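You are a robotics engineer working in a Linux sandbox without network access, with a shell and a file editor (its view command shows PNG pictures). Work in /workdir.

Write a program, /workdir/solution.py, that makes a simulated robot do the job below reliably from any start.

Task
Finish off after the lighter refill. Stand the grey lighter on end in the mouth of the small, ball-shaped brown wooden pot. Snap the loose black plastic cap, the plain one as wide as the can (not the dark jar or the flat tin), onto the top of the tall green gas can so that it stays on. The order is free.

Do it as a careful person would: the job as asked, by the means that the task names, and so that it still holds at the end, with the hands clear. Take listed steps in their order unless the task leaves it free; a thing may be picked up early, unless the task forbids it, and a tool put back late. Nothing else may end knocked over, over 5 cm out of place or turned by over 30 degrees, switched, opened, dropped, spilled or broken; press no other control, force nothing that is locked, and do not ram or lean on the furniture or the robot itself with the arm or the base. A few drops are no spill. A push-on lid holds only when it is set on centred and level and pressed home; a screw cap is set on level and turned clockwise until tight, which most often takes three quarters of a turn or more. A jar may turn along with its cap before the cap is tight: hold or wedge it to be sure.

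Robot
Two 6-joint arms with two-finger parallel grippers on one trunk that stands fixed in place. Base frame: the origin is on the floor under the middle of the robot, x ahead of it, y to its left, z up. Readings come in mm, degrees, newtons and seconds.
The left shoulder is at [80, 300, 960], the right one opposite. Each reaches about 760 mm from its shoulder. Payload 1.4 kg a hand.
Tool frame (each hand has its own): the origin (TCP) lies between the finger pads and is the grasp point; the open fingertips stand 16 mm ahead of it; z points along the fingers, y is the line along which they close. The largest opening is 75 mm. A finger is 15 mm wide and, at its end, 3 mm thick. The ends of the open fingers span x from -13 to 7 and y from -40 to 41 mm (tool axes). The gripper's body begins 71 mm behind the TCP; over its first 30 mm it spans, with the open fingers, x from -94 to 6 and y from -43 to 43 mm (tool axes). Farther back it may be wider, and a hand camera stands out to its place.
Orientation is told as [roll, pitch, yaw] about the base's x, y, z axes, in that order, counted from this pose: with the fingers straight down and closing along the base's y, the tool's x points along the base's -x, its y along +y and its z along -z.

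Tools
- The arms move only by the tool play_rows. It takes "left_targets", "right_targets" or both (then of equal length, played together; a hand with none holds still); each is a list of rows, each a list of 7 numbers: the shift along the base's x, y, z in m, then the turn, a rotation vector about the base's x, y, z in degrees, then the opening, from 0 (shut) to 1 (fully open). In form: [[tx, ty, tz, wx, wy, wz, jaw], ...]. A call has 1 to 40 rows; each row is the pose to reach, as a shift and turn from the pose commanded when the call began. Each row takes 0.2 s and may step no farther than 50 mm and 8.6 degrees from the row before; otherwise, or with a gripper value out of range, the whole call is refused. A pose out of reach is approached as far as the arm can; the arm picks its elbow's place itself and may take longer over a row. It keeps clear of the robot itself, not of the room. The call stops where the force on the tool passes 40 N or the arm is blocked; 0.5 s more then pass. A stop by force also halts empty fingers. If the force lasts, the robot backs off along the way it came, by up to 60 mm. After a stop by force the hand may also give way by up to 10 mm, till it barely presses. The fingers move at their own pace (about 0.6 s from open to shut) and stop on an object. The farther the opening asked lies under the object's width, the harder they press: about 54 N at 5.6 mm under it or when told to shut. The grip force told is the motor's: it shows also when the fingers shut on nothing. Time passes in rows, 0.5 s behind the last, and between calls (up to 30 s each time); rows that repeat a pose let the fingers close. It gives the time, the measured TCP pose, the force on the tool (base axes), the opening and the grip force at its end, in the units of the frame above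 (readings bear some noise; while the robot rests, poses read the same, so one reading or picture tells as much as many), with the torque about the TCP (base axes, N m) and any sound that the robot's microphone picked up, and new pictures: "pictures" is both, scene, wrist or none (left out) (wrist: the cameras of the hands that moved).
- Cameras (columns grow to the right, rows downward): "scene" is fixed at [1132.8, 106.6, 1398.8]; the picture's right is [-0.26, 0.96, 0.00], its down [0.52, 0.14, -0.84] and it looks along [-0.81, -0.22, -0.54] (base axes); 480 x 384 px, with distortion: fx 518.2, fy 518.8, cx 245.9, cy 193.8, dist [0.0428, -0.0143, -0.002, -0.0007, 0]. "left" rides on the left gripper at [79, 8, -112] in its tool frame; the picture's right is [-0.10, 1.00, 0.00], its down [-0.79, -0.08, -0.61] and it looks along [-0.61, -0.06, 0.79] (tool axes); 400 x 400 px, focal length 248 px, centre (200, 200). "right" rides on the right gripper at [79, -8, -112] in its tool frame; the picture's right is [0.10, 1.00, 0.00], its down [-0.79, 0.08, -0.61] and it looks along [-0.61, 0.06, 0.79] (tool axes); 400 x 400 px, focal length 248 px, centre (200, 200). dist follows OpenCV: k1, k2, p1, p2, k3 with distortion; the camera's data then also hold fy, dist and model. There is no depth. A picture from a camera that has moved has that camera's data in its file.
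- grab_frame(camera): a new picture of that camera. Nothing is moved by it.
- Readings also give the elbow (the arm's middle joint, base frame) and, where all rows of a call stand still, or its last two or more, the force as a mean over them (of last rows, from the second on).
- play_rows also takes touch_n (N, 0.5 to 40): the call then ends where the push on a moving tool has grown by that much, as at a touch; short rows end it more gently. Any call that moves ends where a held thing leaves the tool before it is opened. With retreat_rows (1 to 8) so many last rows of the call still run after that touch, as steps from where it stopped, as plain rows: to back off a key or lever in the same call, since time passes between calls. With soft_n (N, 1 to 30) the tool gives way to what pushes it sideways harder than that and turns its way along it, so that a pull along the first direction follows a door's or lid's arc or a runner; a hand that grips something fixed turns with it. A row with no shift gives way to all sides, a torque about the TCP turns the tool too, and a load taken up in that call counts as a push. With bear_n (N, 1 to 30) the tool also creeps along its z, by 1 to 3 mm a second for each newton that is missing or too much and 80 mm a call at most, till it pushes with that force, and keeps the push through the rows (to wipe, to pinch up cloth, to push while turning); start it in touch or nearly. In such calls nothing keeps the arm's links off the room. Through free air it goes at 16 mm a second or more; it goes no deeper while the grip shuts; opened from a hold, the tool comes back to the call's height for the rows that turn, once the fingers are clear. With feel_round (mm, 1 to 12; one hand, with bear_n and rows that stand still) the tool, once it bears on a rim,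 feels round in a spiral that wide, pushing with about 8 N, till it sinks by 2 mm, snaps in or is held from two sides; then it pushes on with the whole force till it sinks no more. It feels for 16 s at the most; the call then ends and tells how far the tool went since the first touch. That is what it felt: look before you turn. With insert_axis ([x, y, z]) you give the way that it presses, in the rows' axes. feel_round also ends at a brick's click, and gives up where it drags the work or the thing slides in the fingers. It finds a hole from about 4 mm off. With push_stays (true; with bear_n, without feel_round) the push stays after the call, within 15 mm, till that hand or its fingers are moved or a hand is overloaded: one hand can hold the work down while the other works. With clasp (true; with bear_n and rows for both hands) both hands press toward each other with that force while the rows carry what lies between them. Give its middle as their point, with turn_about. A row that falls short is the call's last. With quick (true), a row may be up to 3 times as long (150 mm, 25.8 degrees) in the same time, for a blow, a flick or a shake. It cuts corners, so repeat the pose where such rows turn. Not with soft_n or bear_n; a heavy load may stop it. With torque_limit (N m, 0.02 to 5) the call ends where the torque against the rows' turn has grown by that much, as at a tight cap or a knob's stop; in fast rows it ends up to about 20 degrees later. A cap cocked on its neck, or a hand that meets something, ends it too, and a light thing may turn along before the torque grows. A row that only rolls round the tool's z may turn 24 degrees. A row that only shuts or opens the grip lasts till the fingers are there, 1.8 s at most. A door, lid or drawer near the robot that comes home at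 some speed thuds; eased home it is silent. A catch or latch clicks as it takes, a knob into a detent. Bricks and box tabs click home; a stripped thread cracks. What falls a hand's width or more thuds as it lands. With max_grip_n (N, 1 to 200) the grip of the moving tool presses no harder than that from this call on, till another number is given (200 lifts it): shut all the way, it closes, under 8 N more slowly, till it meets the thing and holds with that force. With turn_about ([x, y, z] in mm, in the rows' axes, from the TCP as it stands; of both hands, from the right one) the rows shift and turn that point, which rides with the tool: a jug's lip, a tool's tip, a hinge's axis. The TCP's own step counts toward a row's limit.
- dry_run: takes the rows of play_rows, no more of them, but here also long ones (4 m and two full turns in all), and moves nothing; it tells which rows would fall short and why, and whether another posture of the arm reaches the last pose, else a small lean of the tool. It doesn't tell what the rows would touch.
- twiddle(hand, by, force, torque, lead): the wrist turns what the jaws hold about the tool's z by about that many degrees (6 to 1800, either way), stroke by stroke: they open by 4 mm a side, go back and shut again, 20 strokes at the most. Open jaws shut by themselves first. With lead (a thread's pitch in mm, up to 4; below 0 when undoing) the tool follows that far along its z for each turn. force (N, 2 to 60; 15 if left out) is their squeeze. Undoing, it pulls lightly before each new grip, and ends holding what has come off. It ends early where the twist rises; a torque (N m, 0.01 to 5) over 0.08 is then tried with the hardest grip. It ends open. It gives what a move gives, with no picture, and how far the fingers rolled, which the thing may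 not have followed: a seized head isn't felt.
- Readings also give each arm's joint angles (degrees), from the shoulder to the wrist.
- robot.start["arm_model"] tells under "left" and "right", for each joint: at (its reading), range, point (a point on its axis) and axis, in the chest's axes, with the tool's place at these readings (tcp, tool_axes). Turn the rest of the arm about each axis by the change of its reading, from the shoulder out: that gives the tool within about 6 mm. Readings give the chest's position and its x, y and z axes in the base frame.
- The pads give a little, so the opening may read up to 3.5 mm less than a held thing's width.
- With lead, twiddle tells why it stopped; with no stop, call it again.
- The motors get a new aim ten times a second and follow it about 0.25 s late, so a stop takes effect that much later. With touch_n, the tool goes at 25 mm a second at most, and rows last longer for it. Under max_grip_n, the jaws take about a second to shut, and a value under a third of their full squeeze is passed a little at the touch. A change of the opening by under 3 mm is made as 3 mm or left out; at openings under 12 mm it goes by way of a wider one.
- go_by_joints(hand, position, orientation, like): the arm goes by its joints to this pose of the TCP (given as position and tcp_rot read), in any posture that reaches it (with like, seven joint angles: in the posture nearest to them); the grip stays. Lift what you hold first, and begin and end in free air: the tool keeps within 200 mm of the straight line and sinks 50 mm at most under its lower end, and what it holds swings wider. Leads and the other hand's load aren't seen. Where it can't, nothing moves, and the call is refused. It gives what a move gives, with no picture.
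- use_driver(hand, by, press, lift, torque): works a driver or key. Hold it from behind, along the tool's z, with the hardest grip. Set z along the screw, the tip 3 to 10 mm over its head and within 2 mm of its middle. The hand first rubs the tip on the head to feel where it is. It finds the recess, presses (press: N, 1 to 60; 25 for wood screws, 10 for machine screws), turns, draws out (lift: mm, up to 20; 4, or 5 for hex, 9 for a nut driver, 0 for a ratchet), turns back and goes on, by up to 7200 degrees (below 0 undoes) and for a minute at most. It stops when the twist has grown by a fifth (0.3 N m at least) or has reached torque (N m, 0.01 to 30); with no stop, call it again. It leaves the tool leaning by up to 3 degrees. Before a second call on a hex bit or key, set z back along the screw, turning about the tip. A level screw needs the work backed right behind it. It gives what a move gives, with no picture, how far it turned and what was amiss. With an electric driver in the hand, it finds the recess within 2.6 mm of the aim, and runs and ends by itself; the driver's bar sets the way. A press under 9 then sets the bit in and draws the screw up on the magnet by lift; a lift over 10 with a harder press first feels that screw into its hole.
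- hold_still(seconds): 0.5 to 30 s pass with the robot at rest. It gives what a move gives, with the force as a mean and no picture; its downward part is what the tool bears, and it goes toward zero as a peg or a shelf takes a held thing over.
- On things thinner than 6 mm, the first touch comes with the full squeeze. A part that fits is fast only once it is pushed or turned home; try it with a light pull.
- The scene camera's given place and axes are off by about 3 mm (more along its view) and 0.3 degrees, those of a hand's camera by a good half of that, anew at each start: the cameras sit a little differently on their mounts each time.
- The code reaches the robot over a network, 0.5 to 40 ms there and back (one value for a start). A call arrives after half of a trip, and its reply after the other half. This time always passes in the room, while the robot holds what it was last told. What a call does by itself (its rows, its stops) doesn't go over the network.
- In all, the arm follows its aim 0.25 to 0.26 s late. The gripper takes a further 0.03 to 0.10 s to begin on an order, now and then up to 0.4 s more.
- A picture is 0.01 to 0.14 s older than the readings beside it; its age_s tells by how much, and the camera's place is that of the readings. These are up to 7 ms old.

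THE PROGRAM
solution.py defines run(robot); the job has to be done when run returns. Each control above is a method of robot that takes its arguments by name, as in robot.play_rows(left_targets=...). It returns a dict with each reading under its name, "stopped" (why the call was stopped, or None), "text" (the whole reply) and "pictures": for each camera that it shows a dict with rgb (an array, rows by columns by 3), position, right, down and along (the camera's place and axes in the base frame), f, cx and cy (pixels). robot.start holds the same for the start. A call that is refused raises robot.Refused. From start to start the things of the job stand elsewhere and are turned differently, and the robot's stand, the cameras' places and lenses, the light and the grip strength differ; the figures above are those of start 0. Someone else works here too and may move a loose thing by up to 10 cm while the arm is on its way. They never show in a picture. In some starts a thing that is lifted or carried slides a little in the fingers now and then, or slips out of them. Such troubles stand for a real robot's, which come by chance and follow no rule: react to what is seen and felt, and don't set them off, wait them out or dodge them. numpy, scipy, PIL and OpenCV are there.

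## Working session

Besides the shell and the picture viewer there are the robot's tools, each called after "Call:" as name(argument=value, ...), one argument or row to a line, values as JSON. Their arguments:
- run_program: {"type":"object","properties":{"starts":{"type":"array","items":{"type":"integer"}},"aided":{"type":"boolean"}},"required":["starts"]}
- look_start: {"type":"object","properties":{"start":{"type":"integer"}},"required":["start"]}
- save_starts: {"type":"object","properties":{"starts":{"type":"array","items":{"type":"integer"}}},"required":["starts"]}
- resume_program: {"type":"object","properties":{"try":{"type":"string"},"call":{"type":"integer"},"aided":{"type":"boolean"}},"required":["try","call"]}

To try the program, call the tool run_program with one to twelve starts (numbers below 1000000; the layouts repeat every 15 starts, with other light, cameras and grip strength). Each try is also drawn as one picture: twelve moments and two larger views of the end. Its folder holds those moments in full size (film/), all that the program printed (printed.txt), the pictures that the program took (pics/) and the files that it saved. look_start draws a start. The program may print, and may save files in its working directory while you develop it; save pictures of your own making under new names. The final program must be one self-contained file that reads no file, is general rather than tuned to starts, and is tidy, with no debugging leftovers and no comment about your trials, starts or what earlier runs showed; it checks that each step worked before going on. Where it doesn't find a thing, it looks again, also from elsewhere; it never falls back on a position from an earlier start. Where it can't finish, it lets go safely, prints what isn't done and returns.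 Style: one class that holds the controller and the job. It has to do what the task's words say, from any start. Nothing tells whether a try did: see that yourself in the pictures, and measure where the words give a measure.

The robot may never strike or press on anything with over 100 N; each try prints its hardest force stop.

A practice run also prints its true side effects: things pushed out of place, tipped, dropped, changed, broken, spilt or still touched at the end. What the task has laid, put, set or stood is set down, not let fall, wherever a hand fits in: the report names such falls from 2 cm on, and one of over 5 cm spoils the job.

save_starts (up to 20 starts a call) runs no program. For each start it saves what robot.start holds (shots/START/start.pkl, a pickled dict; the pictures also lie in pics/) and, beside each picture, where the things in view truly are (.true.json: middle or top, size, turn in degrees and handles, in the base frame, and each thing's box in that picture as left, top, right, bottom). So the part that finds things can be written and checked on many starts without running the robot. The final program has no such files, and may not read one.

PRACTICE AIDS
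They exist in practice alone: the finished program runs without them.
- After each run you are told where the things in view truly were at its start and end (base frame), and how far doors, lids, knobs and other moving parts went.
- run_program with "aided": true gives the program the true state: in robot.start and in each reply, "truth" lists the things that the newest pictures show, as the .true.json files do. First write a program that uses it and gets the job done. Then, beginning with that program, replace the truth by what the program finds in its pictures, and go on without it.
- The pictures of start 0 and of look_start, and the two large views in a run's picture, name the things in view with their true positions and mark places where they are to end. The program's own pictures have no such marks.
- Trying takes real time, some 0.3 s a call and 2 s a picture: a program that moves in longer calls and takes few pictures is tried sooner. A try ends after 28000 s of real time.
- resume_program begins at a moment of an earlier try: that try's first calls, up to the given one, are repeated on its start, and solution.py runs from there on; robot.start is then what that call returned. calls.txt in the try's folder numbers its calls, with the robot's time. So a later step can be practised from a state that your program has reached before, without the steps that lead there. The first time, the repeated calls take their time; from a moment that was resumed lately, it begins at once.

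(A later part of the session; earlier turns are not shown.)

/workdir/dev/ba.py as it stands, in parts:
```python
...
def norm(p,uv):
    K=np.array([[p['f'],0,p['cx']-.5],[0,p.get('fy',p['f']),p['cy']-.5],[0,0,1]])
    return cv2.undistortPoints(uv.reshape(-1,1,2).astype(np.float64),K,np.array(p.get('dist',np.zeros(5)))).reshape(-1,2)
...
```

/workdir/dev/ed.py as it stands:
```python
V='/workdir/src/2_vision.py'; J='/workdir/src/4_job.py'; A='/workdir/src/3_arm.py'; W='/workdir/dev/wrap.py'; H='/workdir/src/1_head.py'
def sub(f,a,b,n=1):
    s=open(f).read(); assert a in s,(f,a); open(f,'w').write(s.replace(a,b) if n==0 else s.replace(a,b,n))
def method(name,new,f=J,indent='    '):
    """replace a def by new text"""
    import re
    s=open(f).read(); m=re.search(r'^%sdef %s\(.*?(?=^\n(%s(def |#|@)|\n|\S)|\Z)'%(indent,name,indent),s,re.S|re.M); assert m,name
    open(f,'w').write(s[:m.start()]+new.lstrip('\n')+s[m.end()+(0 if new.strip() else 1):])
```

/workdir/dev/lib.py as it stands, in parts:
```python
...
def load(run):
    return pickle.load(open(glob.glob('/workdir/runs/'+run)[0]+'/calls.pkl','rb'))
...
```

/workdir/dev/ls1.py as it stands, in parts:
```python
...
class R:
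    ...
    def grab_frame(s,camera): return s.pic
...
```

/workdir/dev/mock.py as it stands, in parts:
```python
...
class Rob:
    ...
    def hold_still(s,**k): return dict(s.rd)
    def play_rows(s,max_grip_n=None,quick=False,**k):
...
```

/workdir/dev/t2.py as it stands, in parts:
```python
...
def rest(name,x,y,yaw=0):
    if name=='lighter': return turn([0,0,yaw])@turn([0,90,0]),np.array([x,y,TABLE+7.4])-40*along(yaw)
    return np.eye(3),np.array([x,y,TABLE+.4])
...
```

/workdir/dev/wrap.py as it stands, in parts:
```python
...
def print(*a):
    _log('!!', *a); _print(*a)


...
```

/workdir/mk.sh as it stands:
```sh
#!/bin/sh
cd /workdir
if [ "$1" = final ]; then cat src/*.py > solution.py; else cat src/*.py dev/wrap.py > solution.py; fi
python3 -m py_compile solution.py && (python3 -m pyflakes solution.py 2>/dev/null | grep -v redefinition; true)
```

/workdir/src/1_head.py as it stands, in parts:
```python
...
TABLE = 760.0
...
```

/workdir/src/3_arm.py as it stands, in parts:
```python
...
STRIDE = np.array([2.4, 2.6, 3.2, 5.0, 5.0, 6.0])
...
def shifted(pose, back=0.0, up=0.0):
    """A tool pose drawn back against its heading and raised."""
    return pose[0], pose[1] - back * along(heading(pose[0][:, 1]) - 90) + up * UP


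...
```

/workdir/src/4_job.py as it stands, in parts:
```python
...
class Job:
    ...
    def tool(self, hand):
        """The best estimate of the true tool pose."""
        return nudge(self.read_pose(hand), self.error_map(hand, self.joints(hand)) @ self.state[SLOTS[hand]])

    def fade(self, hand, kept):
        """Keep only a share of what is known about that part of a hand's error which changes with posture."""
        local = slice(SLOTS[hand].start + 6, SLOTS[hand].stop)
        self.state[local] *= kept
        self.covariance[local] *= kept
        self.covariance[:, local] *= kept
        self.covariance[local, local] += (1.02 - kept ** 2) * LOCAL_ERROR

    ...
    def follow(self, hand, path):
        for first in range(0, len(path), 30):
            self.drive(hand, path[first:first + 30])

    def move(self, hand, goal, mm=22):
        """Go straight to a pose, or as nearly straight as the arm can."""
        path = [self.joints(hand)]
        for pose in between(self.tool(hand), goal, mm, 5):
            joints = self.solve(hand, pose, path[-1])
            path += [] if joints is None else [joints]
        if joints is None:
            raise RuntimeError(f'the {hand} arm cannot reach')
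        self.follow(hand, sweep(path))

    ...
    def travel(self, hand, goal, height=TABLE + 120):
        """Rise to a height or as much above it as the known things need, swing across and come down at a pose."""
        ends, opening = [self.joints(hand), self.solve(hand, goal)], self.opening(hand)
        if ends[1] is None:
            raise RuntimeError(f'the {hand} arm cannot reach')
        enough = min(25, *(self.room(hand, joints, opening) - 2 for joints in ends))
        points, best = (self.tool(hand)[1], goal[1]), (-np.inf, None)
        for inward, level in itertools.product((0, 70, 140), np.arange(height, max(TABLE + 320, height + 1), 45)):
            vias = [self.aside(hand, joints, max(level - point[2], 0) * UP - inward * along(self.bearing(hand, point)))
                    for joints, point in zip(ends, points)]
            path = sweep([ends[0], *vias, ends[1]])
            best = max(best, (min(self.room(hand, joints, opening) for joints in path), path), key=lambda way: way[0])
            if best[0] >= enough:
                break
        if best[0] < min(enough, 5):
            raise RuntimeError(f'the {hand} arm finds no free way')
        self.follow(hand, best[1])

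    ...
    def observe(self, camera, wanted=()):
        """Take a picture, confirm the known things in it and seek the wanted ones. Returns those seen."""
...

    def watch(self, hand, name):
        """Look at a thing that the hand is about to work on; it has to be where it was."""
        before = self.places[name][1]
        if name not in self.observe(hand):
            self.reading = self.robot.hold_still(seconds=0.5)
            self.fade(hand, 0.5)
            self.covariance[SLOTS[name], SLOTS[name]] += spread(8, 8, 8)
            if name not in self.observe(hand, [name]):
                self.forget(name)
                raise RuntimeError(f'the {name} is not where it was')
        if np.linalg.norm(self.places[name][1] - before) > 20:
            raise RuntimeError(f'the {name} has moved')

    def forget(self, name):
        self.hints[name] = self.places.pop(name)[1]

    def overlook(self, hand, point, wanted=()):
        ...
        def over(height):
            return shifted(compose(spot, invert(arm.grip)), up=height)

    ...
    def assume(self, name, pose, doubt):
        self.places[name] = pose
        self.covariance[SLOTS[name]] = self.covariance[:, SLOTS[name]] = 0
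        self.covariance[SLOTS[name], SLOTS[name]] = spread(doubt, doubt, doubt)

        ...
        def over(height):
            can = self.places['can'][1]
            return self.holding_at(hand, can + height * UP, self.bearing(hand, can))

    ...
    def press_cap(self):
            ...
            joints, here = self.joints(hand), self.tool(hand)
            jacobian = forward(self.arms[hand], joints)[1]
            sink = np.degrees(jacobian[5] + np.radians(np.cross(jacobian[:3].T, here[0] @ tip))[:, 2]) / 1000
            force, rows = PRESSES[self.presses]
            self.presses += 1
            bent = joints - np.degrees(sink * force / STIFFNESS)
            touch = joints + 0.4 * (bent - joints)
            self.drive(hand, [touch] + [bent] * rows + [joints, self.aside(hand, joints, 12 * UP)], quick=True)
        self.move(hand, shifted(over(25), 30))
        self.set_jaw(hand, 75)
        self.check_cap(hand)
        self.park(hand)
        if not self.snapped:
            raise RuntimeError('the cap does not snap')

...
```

View /workdir/v/a.png

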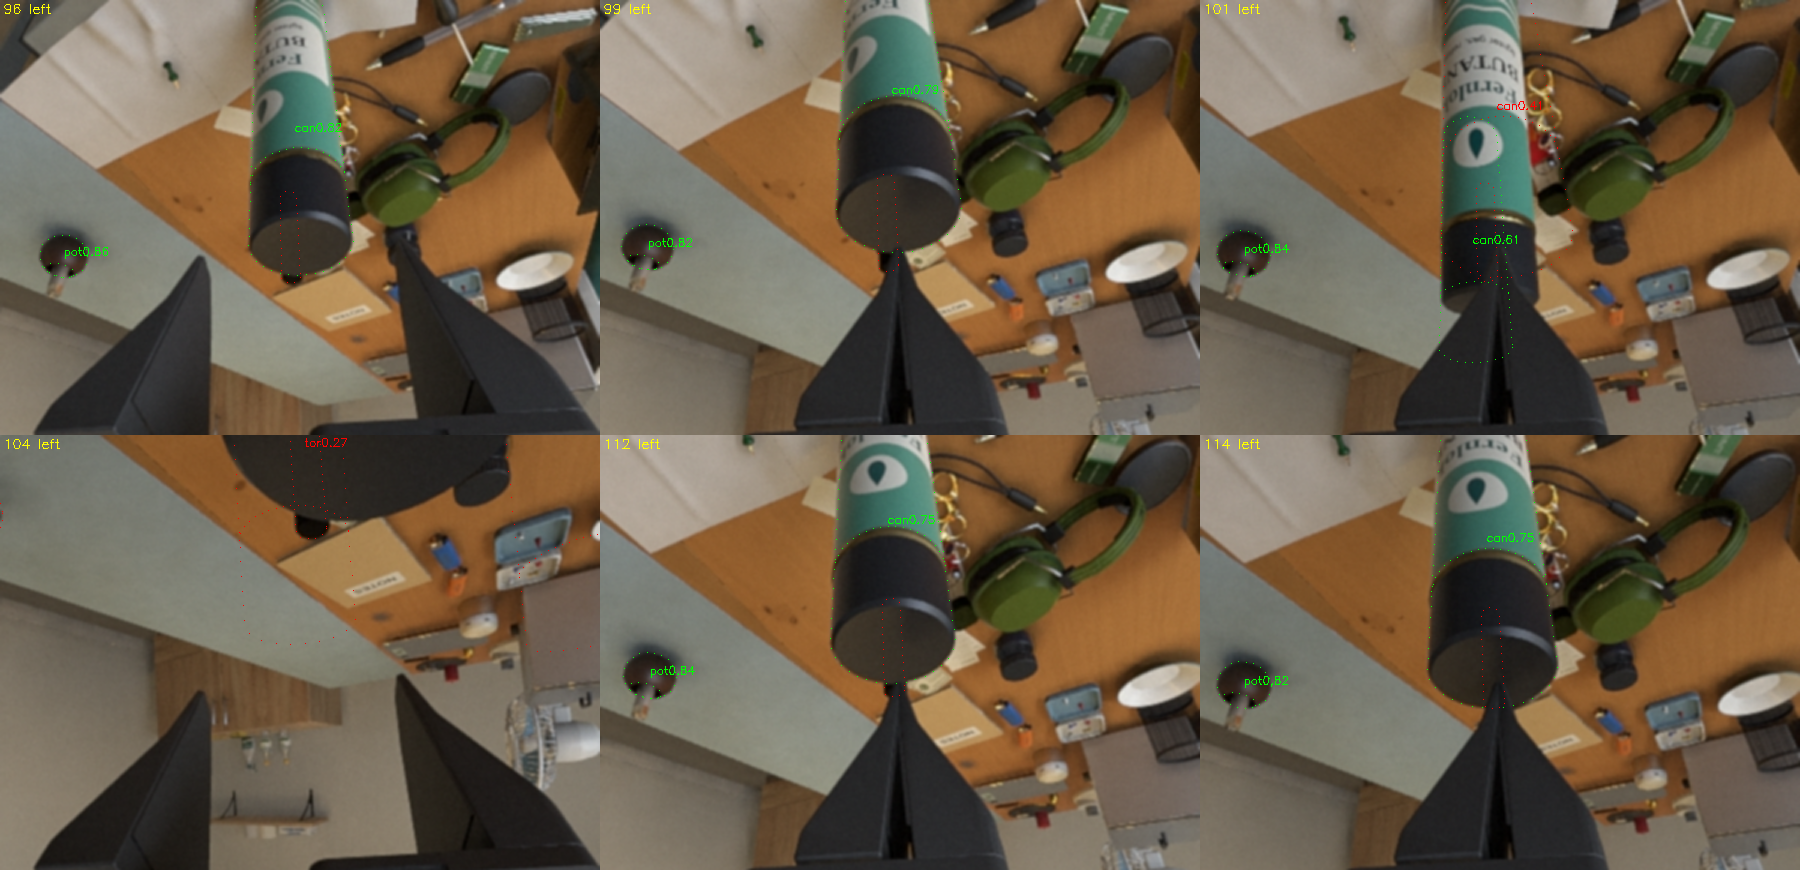

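```bash
cd /workdir; sed -n 95,104p runs/036_start130651/calls.txt | cut -c1-400; cd dev; python3 - <<'E'
from lib import *
L=load('036_start130651')
for i in (97,99,112,114):
    n,k,o=L['calls'][i]; print(i+1,n,np.array(k.get('left_targets'))*[1000,1000,1000,1,1,1,1]); print(o['text'][:900] if 'text' in o else o.keys())
E
```

```text
95 148.3 s play_rows
96 148.3 s grab_frame
97 150.3 s play_rows
98 152.2 s play_rows
99 152.2 s grab_frame
100 153.8 s play_rows
101 153.8 s grab_frame
102 157.6 s play_rows
103 159.7 s play_rows
104 159.7 s grab_frame
98 play_rows [[  3.02  -1.9   -1.93   0.26   0.37  -0.04   0.  ]
 [  7.57  -4.5   -2.88   0.22   0.28  -0.09   0.  ]
 [ 12.42  -6.59  -3.75   0.19   0.19  -0.11   0.  ]
 [ 17.15  -8.64  -4.77   0.17   0.09  -0.13   0.  ]
 [ 22.   -10.74  -5.64   0.14  -0.    -0.15   0.  ]
 [ 26.71 -12.77  -6.67   0.11  -0.1   -0.17   0.  ]
 [ 26.71 -12.77  -6.67   0.11  -0.1   -0.17   0.  ]]
t: 152.2
left_position: [497.5, 112.6, 1008.3]
left_tcp_rot: [-0.1, -23.3, -21.8]
left_force: [-11.5, 5.0, -5.1]
left_wrist_torque: [-0.03, -0.05, 0.01]
left_grip_width: 0.0
left_grip_force: 37.9
left_joint angles: [23.2, 37.7, 0.0, 48.2, 70.9, 90.5, 1.4]
left_elbow: [226.9, 227.9, 1168.9]
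right_position: [344.3, -259.6, 963.6]
right_tcp_rot: [1.5, -9.2, -0.1]
right_force: [2.2, 0.4, -1.0]
right_wrist_torque: [-0.02, 0.04, 0.03]
right_grip_width: 75.1
right_grip_force: 0.0
right_joint angles: [6.8, 4.2, 0.0, 103.1, 63.4, 89.6, 6.8]
right_elbow: [99.1, -295.1, 1223.1]
left joints allow a turn about the tool's z of: [120.0, -120.0]
chest position: [0.1, 0.2, 959.8]
chest axes: [[1.0, 0.0, 0.0], [0.0, 1.0, 0.0], [0.0, 0.0, 1.0]]
100 play_rows [[-0.04  3.53  1.07 -1.   -0.76  0.67  0.  ]
 [ 0.59  3.6  -4.74 -1.17 -0.89  0.73  0.  ]
 [ 0.59  3.6  -4.74 -1.17 -0.89  0.73  0.  ]]
t: 153.8
left_position: [498.0, 114.5, 996.4]
left_tcp_rot: [-0.4, -23.5, -21.1]
left_force: [0.8, -0.7, 0.3]
left_wrist_torque: [0.06, 0.0, -0.05]
left_grip_width: 0.0
left_grip_force: 37.5
left_joint angles: [22.9, 36.1, 0.0, 53.7, 66.7, 90.3, 1.6]
left_elbow: [222.0, 232.0, 1173.0]
right_position: [344.2, -259.6, 963.6]
right_tcp_rot: [1.5, -9.2, -0.1]
right_force: [1.1, 1.4, 0.2]
right_wrist_torque: [0.0, 0.01, 0.03]
right_grip_width: 75.1
right_grip_force: 0.0
right_joint angles: [6.8, 4.2, 0.0, 103.1, 63.4, 89.6, 6.8]
right_elbow: [99.1, -295.1, 1223.1]
left joints allow a turn about the tool's z of: [120.0, -120.0]
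chest position: [0.1, 0.2, 959.8]
chest axes: [[1.0, 0.0, 0.0], [0.0, 1.0, 0.0], [0.0, 0.0, 1.0]]
113 play_rows [[-0.82 -1.89  3.76 -0.54 -1.1  -0.05  0.  ]
 [-0.91 -2.55 -0.48 -0.58 -1.13 -0.02  0.  ]
 [-1.   -3.22 -4.71 -0.62 -1.15  0.02  0.  ]
 [-1.   -3.22 -4.71 -0.62 -1.15  0.02  0.  ]]
t: 173.3
left_position: [508.1, 105.3, 997.0]
left_tcp_rot: [0.0, -23.8, -22.7]
left_force: [10.0, -4.2, 4.7]
left_wrist_torque: [0.04, 0.1, 0.0]
left_grip_width: 0.0
left_grip_force: 41.3
left_joint angles: [23.5, 40.2, 0.0, 46.8, 69.2, 90.3, 0.8]
left_elbow: [234.1, 224.1, 1161.9]
right_position: [344.1, -259.7, 963.6]
right_tcp_rot: [1.5, -9.3, -0.2]
right_force: [1.6, 0.6, 0.9]
right_wrist_torque: [0.04, 0.02, 0.04]
right_grip_width: 75.1
right_grip_force: 0.1
right_joint angles: [6.8, 4.2, 0.0, 103.1, 63.3, 89.6, 6.9]
right_elbow: [99.1, -295.1, 1223.1]
left joints allow a turn about the tool's z of: [120.0, -120.0]
chest position: [0.1, 0.2, 959.8]
chest axes: [[1.0, 0.0, 0.0], [0.0, 1.0, 0.0], [0.0, 0.0, 1.0]]
115 play_rows [[-13.38   5.46 -37.01   2.96   7.04  -0.06   0.  ]
 [-32.29  13.14 -69.84   6.    14.45  -0.12   0.  ]
 [  2.31  -1.01   4.74  -0.36  -0.82   0.     0.  ]
 [  0.24  -0.1    3.58   0.56   1.28  -0.     0.  ]
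 [  0.24  -0.1    3.58   0.56   1.28  -0.     0.  ]]
t: 175.4
left_position: [505.8, 105.1, 1001.3]
left_tcp_rot: [-0.2, -22.7, -22.7]
left_force: [-2.2, 1.7, -1.3]
left_wrist_torque: [0.0, -0.04, 0.01]
left_grip_width: 0.0
left_grip_force: 41.4
left_joint angles: [23.6, 41.8, 0.0, 42.8, 72.7, 90.2, 0.9]
left_elbow: [238.9, 221.0, 1157.1]
right_position: [344.1, -259.7, 963.6]
right_tcp_rot: [1.5, -9.3, -0.2]
right_force: [1.0, 0.6, 0.1]
right_wrist_torque: [-0.02, 0.02, 0.01]
right_grip_width: 75.1
right_grip_force: 0.1
right_joint angles: [6.8, 4.2, 0.0, 103.1, 63.3, 89.6, 6.9]
right_elbow: [99.1, -295.1, 1223.1]
left joints allow a turn about the tool's z of: [120.0, -120.0]
chest position: [0.1, 0.2, 959.8]
chest axes: [[1.0, 0.0, 0.0], [0.0, 1.0, 0.0], [0.0, 0.0, 1.0]]
heard: snap
```

```bash
cd /workdir; cat > /tmp/gen.py <<'E'
import sys; sys.path.insert(0,'/workdir/dev')
from lib import *
L=load('036_start130651'); k=L['calls'][99][1]
open('/workdir/solution.py','w').write(f'''
def show(robot,tag):
    r=robot.grab_frame(camera='scene'); robot.grab_frame(camera='left')
    print(tag,r.get('t'),[(t['name'],t.get('middle'),t.get('turn')) for t in r['truth'] if t['name'] in ('butane can','can cap')])
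def run(robot):
    show(robot,'start')
    robot.hold_still(seconds=3); show(robot,'rest')
    r=robot.play_rows(**{k!r}); print(r['left_position'],r['left_force'],r.get('heard')); show(robot,'moved')
    for i in range(3):
        robot.hold_still(seconds=.5); show(robot,'after')
''')
E
python3 /tmp/gen.py; cat solution.py
```

```text
def show(robot,tag):
    r=robot.grab_frame(camera='scene'); robot.grab_frame(camera='left')
    print(tag,r.get('t'),[(t['name'],t.get('middle'),t.get('turn')) for t in r['truth'] if t['name'] in ('butane can','can cap')])
def run(robot):
    show(robot,'start')
    robot.hold_still(seconds=3); show(robot,'rest')
    r=robot.play_rows(**{'left_targets': [[-3.890518931592624e-05, 0.003532095564061564, 0.0010722259021587206, -0.9988695784828409, -0.7631612761730938, 0.6682163363534388, 0.0], [0.0005930834794800148, 0.0036028636042458972, -0.004738034513765456, -1.1693861214630807, -0.8872206518912669, 0.731851363762466, 0.0], [0.0005930834794800148, 0.0036028636042458972, -0.004738034513765456, -1.1693861214630807, -0.8872206518912669, 0.731851363762466, 0.0]]}); print(r['left_position'],r['left_force'],r.get('heard')); show(robot,'moved')
    for i in range(3):
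        robot.hold_still(seconds=.5); show(robot,'after')
```

Call:
resume_program(
  try="036_start130651",
  call=99,
  aided=true,
)

```text
start 130651: the program ran to its end; ended at 160 s after 17 calls; force stops 0; side effects: none; picture: runs/037_start130651/film.png
truly, at the start (base frame, mm): pocket lighter middle [478.0, 45.0, 768.0], turned -85.0 degrees; small wooden pot middle [586.0, -285.0, 784.0], turned -130.0 degrees; butane can middle [499.0, 113.0, 857.0], turned -75.0 degrees; square file middle [433.0, 267.0, 763.0], turned -65.0 degrees; mechanical pencil middle [499.0, 219.0, 764.0], turned -48.0 degrees; steel micro spatula middle [465.0, 155.0, 762.0], turned 6.0 degrees; stubby screwdriver middle [562.0, 221.0, 770.0], turned 14.0 degrees; ballpoint pen middle [566.0, 215.0, 765.0], turned -94.0 degrees; clipper lever middle [604.0, 291.0, 767.0], turned to -0.0 degrees (shut 0.0, open 360.0); nail clipper middle [605.0, 293.0, 765.0], turned -109.0 degrees; brass spacer middle [618.0, 331.0, 764.0], turned 16.0 degrees; thick filling nozzle middle [450.0, 78.0, 767.0], turned 0.0 degrees; chewing gum pack middle [617.0, 234.0, 764.0], turned -39.0 degrees; splitter lead middle [580.0, 142.0, 764.0]; splitter lead middle [588.0, 138.0, 764.0]; splitter socket middle [552.0, 97.0, 765.0], turned 82.0 degrees
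truly, at the end (base frame, mm): pocket lighter middle [587.0, -287.0, 804.0], turned -86.0 degrees; small wooden pot middle [586.0, -285.0, 784.0], turned -130.0 degrees; butane can middle [498.0, 108.0, 857.0], turned -65.0 degrees; can cap middle [497.0, 109.0, 960.0], turned 13.0 degrees; torch tail cap middle [665.0, 17.0, 872.0], turned -90.0 degrees; splitter socket middle [552.0, 97.0, 765.0], turned 82.0 degrees; splitter socket middle [565.0, 95.0, 765.0], turned 88.0 degrees; paper tissue strip middle [484.0, 27.0, 762.0], its own corners [[430.0, -139.0, 760.0], [526.0, -140.0, 760.0], [549.0, 184.0, 767.0], [444.0, 174.0, 761.0]], 100% lying open; splitter lead middle [580.0, 142.0, 764.0]; thin gold ring middle [583.0, 118.0, 762.0], turned 19.0 degrees; splitter lead middle [588.0, 138.0, 764.0]; push pin middle [493.0, 8.0, 765.0], turned 82.0 degrees; gold cluster ring middle [599.0, 108.0, 763.0], turned 53.0 degrees; stubby screwdriver middle [562.0, 221.0, 770.0], turned 14.0 degrees; mechanical pencil middle [499.0, 219.0, 764.0], turned -48.0 degrees; wrapped plaster middle [571.0, 40.0, 760.0], its own corners [[548.0, -1.0, 760.0], [612.0, 59.0, 760.0], [612.0, 59.0, 760.0], [533.0, 22.0, 762.0]], 100% lying open
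truly, parts that move: clipper lever turns from 0 (shut) to 360 (open) degrees: -0 at the start, -0 to -0 on the way, -0 at the end; ring box lid turns from 0 (shut) to 100 (open) degrees: -0 at the start, -0 to -0 on the way, -0 at the end
start None [('butane can', None, None), ('can cap', None, None)]
rest None [('butane can', None, None), ('can cap', None, None)]
[499.3, 113.5, 998.0] [5.9, -2.6, 3.1] None
moved None [('butane can', None, None), ('can cap', None, None)]
after None [('butane can', None, None), ('can cap', None, None)]
after None [('butane can', None, None), ('can cap', None, None)]
after None [('butane can', None, None), ('can cap', None, None)]
```

```bash
cd /workdir; ls runs/037_start130651 runs/037_start130651/pics | head -60; python3 - <<'E'
import cv2,glob,numpy as np
fs=sorted(glob.glob('/workdir/runs/037_start130651/pics/*left.png')); print(fs)
ims=[cv2.resize(cv2.imread(f)[:260,80:320],None,fx=1.5,fy=1.5,interpolation=cv2.INTER_CUBIC) for f in fs[-6:]]
gs=sorted(glob.glob('/workdir/runs/037_start130651/pics/*scene.png'))
sc=[cv2.resize(cv2.imread(f)[160:320,240:330],None,fx=4,fy=4,interpolation=cv2.INTER_CUBIC) for f in gs[-6:]]
cv2.imwrite('/workdir/v/a.png',np.vstack([np.hstack(ims),np.hstack(sc)]))
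E
```

```text
runs/037_start130651:
calls.txt
film
film.png
pics
printed.txt
solution.py

runs/037_start130651/pics:
119_left.json
119_left.png
120_scene.json
120_scene.png
121_left.json
121_left.png
123_scene.json
123_scene.png
124_left.json
124_left.png
126_scene.json
126_scene.png
127_left.json
127_left.png
129_scene.json
129_scene.png
130_left.json
130_left.png
132_scene.json
132_scene.png
133_left.json
133_left.png
135_scene.json
135_scene.png
136_left.json
136_left.png
['/workdir/runs/037_start130651/pics/119_left.png', '/workdir/runs/037_start130651/pics/121_left.png', '/workdir/runs/037_start130651/pics/124_left.png', '/workdir/runs/037_start130651/pics/127_left.png', '/workdir/runs/037_start130651/pics/130_left.png', '/workdir/runs/037_start130651/pics/133_left.png', '/workdir/runs/037_start130651/pics/136_left.png']
```

View /workdir/v/a.png

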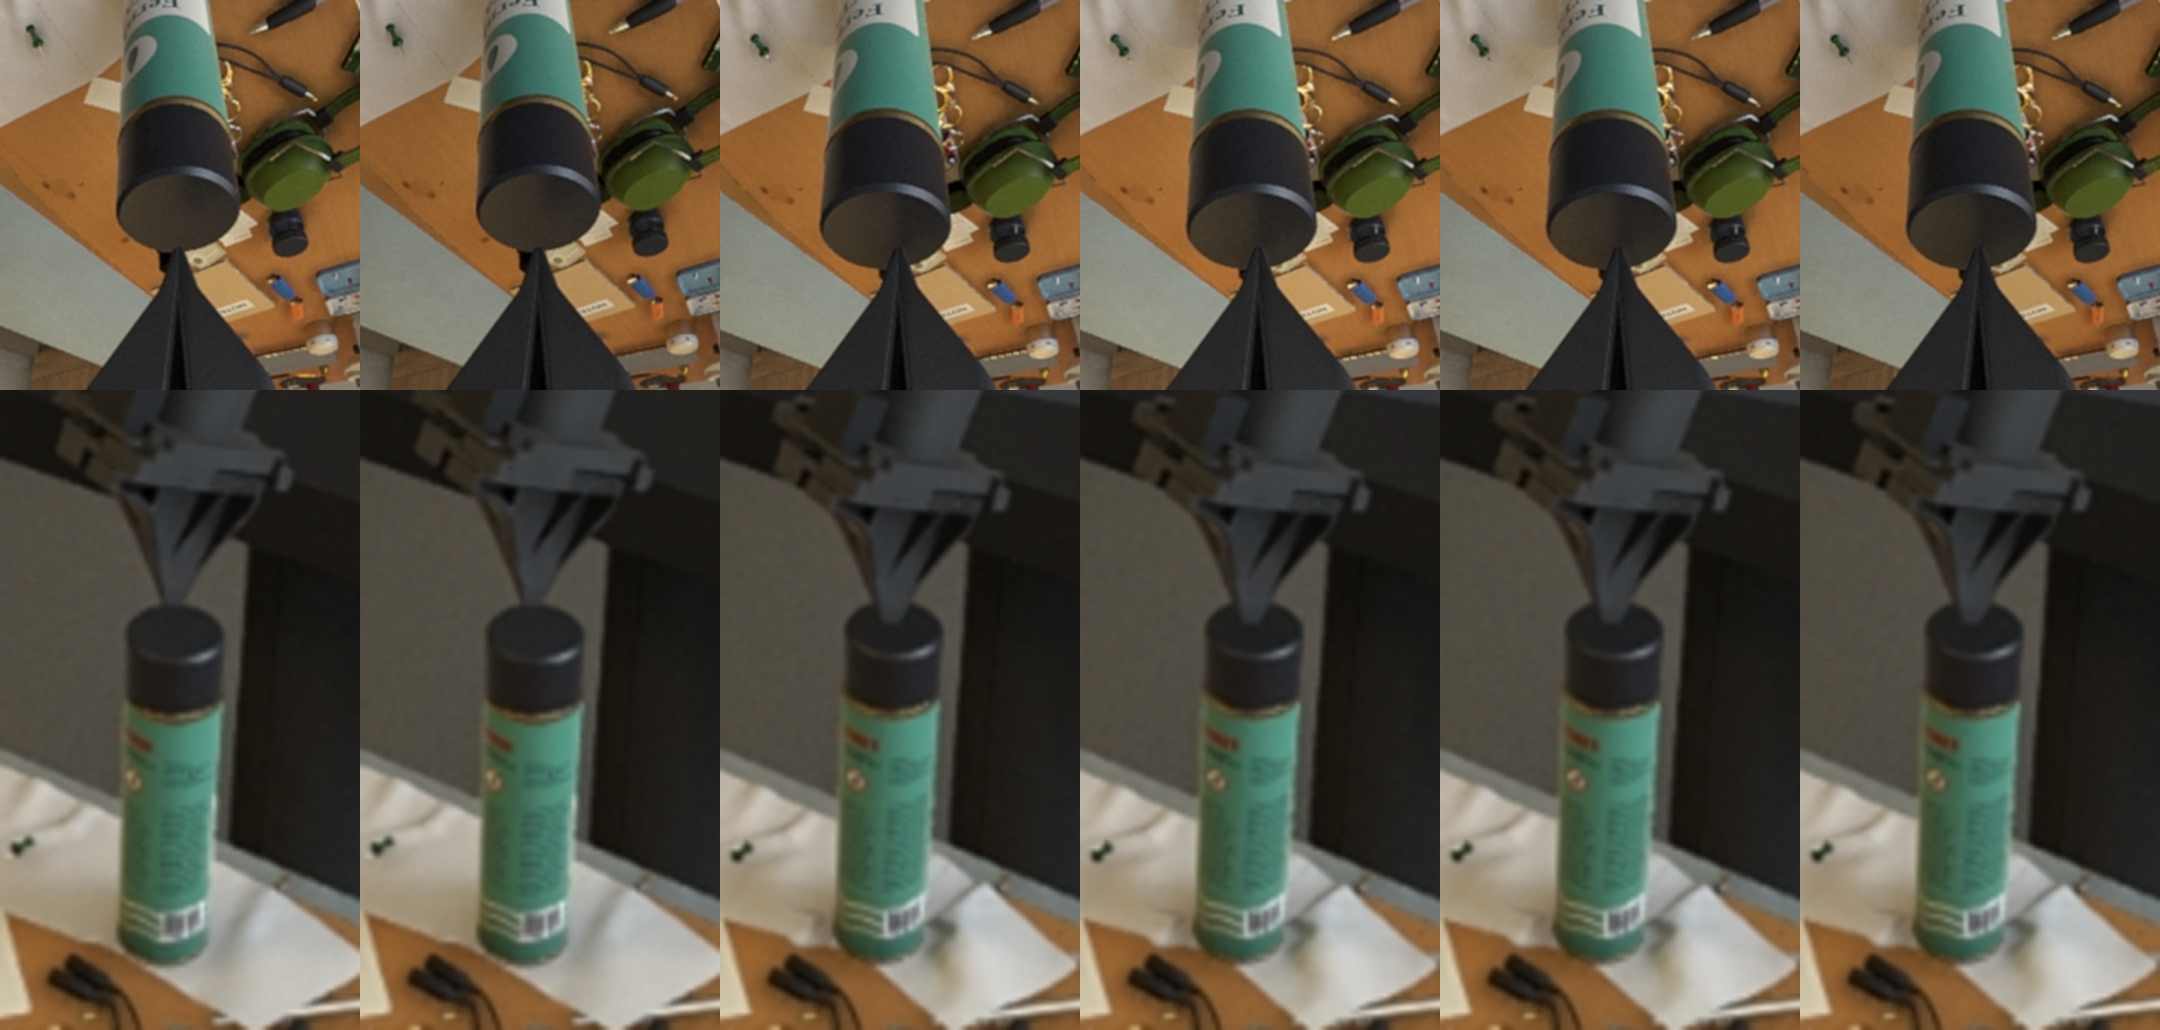

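```bash
cd /workdir; cat > /tmp/gen.py <<'E'
import sys; sys.path.insert(0,'/workdir/dev')
from lib import *
L=load('036_start130651'); r=np.array(L['calls'][99][1]['left_targets'])
rows=np.linspace(2*r[0]-r[1],r[1],8)[1:].tolist(); rows.append(rows[-1])
open('/workdir/solution.py','w').write(f'''
def show(robot,tag):
    r=robot.grab_frame(camera='scene'); robot.grab_frame(camera='left')
    print(tag,[{{k:v for k,v in t.items() if k not in ('box','size')}} for t in r['truth'] if t['name'] in ('butane can',)])
def run(robot):
    r=robot.play_rows(left_targets={rows!r}); print(r['left_position'],r['left_force'],r.get('heard')); show(robot,'moved')
''')
E
python3 /tmp/gen.py
```

```text
(no output)
```

Call:
resume_program(
  try="036_start130651",
  call=99,
  aided=true,
)

```text
start 130651: the program ran to its end; ended at 154 s after 3 calls; force stops 0; side effects: none; picture: runs/038_start130651/film.png
truly, at the start (base frame, mm): pocket lighter middle [478.0, 45.0, 768.0], turned -85.0 degrees; small wooden pot middle [586.0, -285.0, 784.0], turned -130.0 degrees; butane can middle [499.0, 113.0, 857.0], turned -75.0 degrees; square file middle [433.0, 267.0, 763.0], turned -65.0 degrees; mechanical pencil middle [499.0, 219.0, 764.0], turned -48.0 degrees; steel micro spatula middle [465.0, 155.0, 762.0], turned 6.0 degrees; stubby screwdriver middle [562.0, 221.0, 770.0], turned 14.0 degrees; ballpoint pen middle [566.0, 215.0, 765.0], turned -94.0 degrees; clipper lever middle [604.0, 291.0, 767.0], turned to -0.0 degrees (shut 0.0, open 360.0); nail clipper middle [605.0, 293.0, 765.0], turned -109.0 degrees; brass spacer middle [618.0, 331.0, 764.0], turned 16.0 degrees; thick filling nozzle middle [450.0, 78.0, 767.0], turned 0.0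 degrees; chewing gum pack middle [617.0, 234.0, 764.0], turned -39.0 degrees; splitter lead middle [580.0, 142.0, 764.0]; splitter lead middle [588.0, 138.0, 764.0]; splitter socket middle [552.0, 97.0, 765.0], turned 82.0 degrees
truly, at the end (base frame, mm): pocket lighter middle [587.0, -287.0, 804.0], turned -86.0 degrees; small wooden pot middle [586.0, -285.0, 784.0], turned -130.0 degrees; butane can middle [499.0, 111.0, 857.0], turned -75.0 degrees; can cap middle [499.0, 111.0, 960.0], turned 9.0 degrees; torch tail cap middle [665.0, 17.0, 872.0], turned -90.0 degrees; splitter socket middle [552.0, 97.0, 765.0], turned 82.0 degrees; splitter socket middle [565.0, 95.0, 765.0], turned 88.0 degrees; paper tissue strip middle [480.0, 25.0, 761.0], its own corners [[427.0, -144.0, 760.0], [523.0, -144.0, 760.0], [545.0, 195.0, 771.0], [441.0, 179.0, 763.0]], 100% lying open; splitter lead middle [580.0, 142.0, 764.0]; thin gold ring middle [583.0, 118.0, 762.0], turned 19.0 degrees; splitter lead middle [588.0, 138.0, 764.0]; mechanical pencil middle [499.0, 219.0, 764.0], turned -48.0 degrees; push pin middle [488.0, 4.0, 765.0], turned 76.0 degrees; stubby screwdriver middle [562.0, 221.0, 770.0], turned 14.0 degrees; gold cluster ring middle [599.0, 108.0, 763.0], turned 53.0 degrees; wrapped plaster middle [569.0, 40.0, 760.0], its own corners [[546.0, -1.0, 760.0], [611.0, 59.0, 760.0], [611.0, 59.0, 760.0], [531.0, 23.0, 761.0]], 100% lying open
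truly, parts that move: clipper lever turns from 0 (shut) to 360 (open) degrees: -0 at the start, -0 to -0 on the way, -0 at the end
[498.4, 114.2, 996.1] [5.3, -2.8, 1.9] None
moved [{'name': 'butane can', 'centre': [499.0, 111.0, 857.0], 'yaw': -75.0, 'tilt': 0, 'foot_top_z': [761.0, 953.0]}]
```

```bash
cd /workdir; cat > /tmp/e.py <<'E'
import sys; sys.path.insert(0,'/workdir/dev')
from ed import *
method('sweep','''
def sweep(stops, pace=1.0):
    """Joint angles in small strides from the first stop through the others."""
    return [joints for start, end in zip(stops, stops[1:])
            for joints in np.linspace(start, end, int(abs((end - start) / STRIDE).max() / pace) + 2)[1:]]
''',A,'')
sub(J,'''    def move(self, hand, goal, mm=22):
        """Go straight to a pose, or as nearly straight as the arm can."""
''','''    def move(self, hand, goal, mm=22):
        """Go straight to a pose in steps of mm. The soft joints keep in step with each other only at a slow pace."""
''')
sub(J,"self.follow(hand, sweep(path))","self.follow(hand, sweep(path, mm / 22))")
method('watch','''
    def watch(self, hand, name):
        """Look at a thing that the hand is about to work on; it has to be where it was, at least once it is at rest."""
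        before = self.places[name]
        for wanted in ((), (name,)):
            seen = name in self.observe(hand, wanted)
            if seen and np.linalg.norm(self.places[name][1] - before[1]) < 20:
                return
            if not wanted:
                self.reading = self.robot.hold_still(seconds=2)
                self.fade(hand, 0.5)
                self.assume(name, before, 8)
        if not seen:
            self.forget(name)
        raise RuntimeError(f'the {name} is not where it was')
''')
sub(J,'''        points, best = (self.tool(hand)[1], goal[1]), (-np.inf, None)
''','''        points, best = (self.tool(hand)[1], goal[1]), (-np.inf, None)
        height = height if 'can' in self.places else max(height, TABLE + 280)
''')
E
python3 /tmp/e.py; ./mk.sh; cat dev/wrap.py | head -90; cat runs/036_start351737/printed.txt | cut -c1-200
```

```text
# ---- dev wrapper
import pickle as _pk, time as _time, traceback as _tb
_NAMES = {'can': 'butane can', 'cap': 'can cap', 'pot': 'small wooden pot', 'lighter': 'pocket lighter', 'torch': 'pocket torch'}
_LOG = []
def _log(*a):
    _LOG.append(' '.join(str(x) for x in a))
def _r(v, n=1):
    return np.round(np.array(v, float), n).tolist()


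class _Rob:
    def __init__(s, robot):
        s.r, s.start, s.Refused, s.calls, s.truth, s.t = robot, robot.start, robot.Refused, [], {}, 0
        s.note(robot.start)
    def note(s, o):
        for t in o.get('truth') or []:
            s.truth[t['name']] = t
        s.t = o.get('t', s.t)
    def __getattr__(s, name):
        def call(**k):
            o = getattr(s.r, name)(**k)
            s.calls.append((name, k, o)); s.note(o)
            if name != 'grab_frame':
                h = 'left' if 'left_targets' in k else 'right'
                rows = k.get(h + '_targets') or []
                _log(f'#{len(s.calls)} t={s.t} {name} {h} n={len(rows)}', {a: b for a, b in k.items() if 'targets' not in a} or '', o[h + '_position'], o[h + '_tcp_rot'], 'w', o[h + '_grip_width'], 'F', o[h + '_force'], o['stopped'] or '', o.get('heard') or '')
            return o
        return call


class Dev(Job):
    def __init__(s, robot):
        s.shots = []; s.moves = []
        super().__init__(robot)
    def look(s, camera):
        s._ov = []
        s.shots.append([len(s.robot.calls) + 1, camera, None, s._ov])
        v = super().look(camera)
        s.shots[-1][2] = np.clip(np.square(v.image) - 8, 0, 255).astype(np.uint8)
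        return v
    def draw(s, view, name, fit, ok):
        if hasattr(fit, 'pose'):
            s._ov.append((name, ok, fit.merit, [project(view, p)[0] for _, p, _ in outline(view, view.shapes[name], fit.pose)]))
    def tr(s, name):
        t = s.robot.truth.get(_NAMES[name])
        return t
    def say(s, how, view, name, ok):
        fit = _LAST[0]
        msg = f'   [{len(s.robot.calls)} {view.hand or "scene"}] {how} {name} {"ok" if ok else "NO"} merit {fit.merit:.2f}'
        if hasattr(fit, 'pose'):
            msg += f' m {fit.match:.2f} sh {fit.shown:.2f} sur {fit.surprise:.1f} tw {_r(fit.twist[3:])}'
        if name in s.places:
            p = s.places[name]
            c = on_axis(p, BULK[name][1] / 2)
            msg += f' at {_r(c)}'
            if name == 'lighter': msg += f' hd {heading(p[0][:, 2]):.1f}'
            t = s.tr(name)
            if t and 'centre' in t:
                msg += f' err {_r((c - t["centre"])[:2])} true {t["centre"]} tilt {t.get("tilt")}'
                if name == 'lighter': msg += f' {t["yaw"] + 90}'
        if how == 'search' or name == s.focus or s.focus is None and (ok or fit.shown > 0.15) and name != "torch": _log(msg)
    def track(s, view, name):
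        ok = super().track(view, name); s.say('track', view, name, ok); s._ov.append((name, ok) + _LAST[1]); return ok
    def search(s, view, name, *a, **k):
        ok = super().search(view, name, *a, **k); s.say('search', view, name, ok); s._ov.append((name, ok) + _LAST[1]); return ok
    def drive(s, hand, path, **k):
        j0 = s.joints(hand)
        try:
            return super().drive(hand, path, **k)
        finally:
            arm = s.arms[hand]
            _LOG[-1] += f' | miss {_r(twist_between(forward(arm, path[-1])[0], forward(arm, s.joints(hand))[0])[3:])}'
            s.moves.append((hand, j0, path[-1], s.joints(hand), len(path), k))
    def check_cap(s, hand):
        _log('== check_cap')
        try:
            return super().check_cap(hand)
        finally:
            _log(f'   ONCAN {s.capped} merit {_LAST[0].merit:.2f}')
    focus = None
    def watch(s, hand, name, *a, **k):
        s.focus = name
        try:
            return super().watch(hand, name, *a, **k)
        finally:
            s.focus = None
    def check_grip(s, view):
        arm = s.arms[view.hand]; name = arm.load; seat = arm.seat
Setback: the way to the cap is blocked.
t 161.3 calls 105 pics 44 cpu 21
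```

```bash
cd /workdir; python3 - <<'E'
import sys; sys.path.insert(0,'/workdir/dev')
from ed import *
sub(J,"        self.move(hand, shifted(over(25), 30))\n","        self.move(hand, shifted(over(25), 30), mm=10)\n")
E
./mk.sh; cd dev; OMP_NUM_THREADS=1 python3 mock.py 15 1
```

```text
(no output)
```

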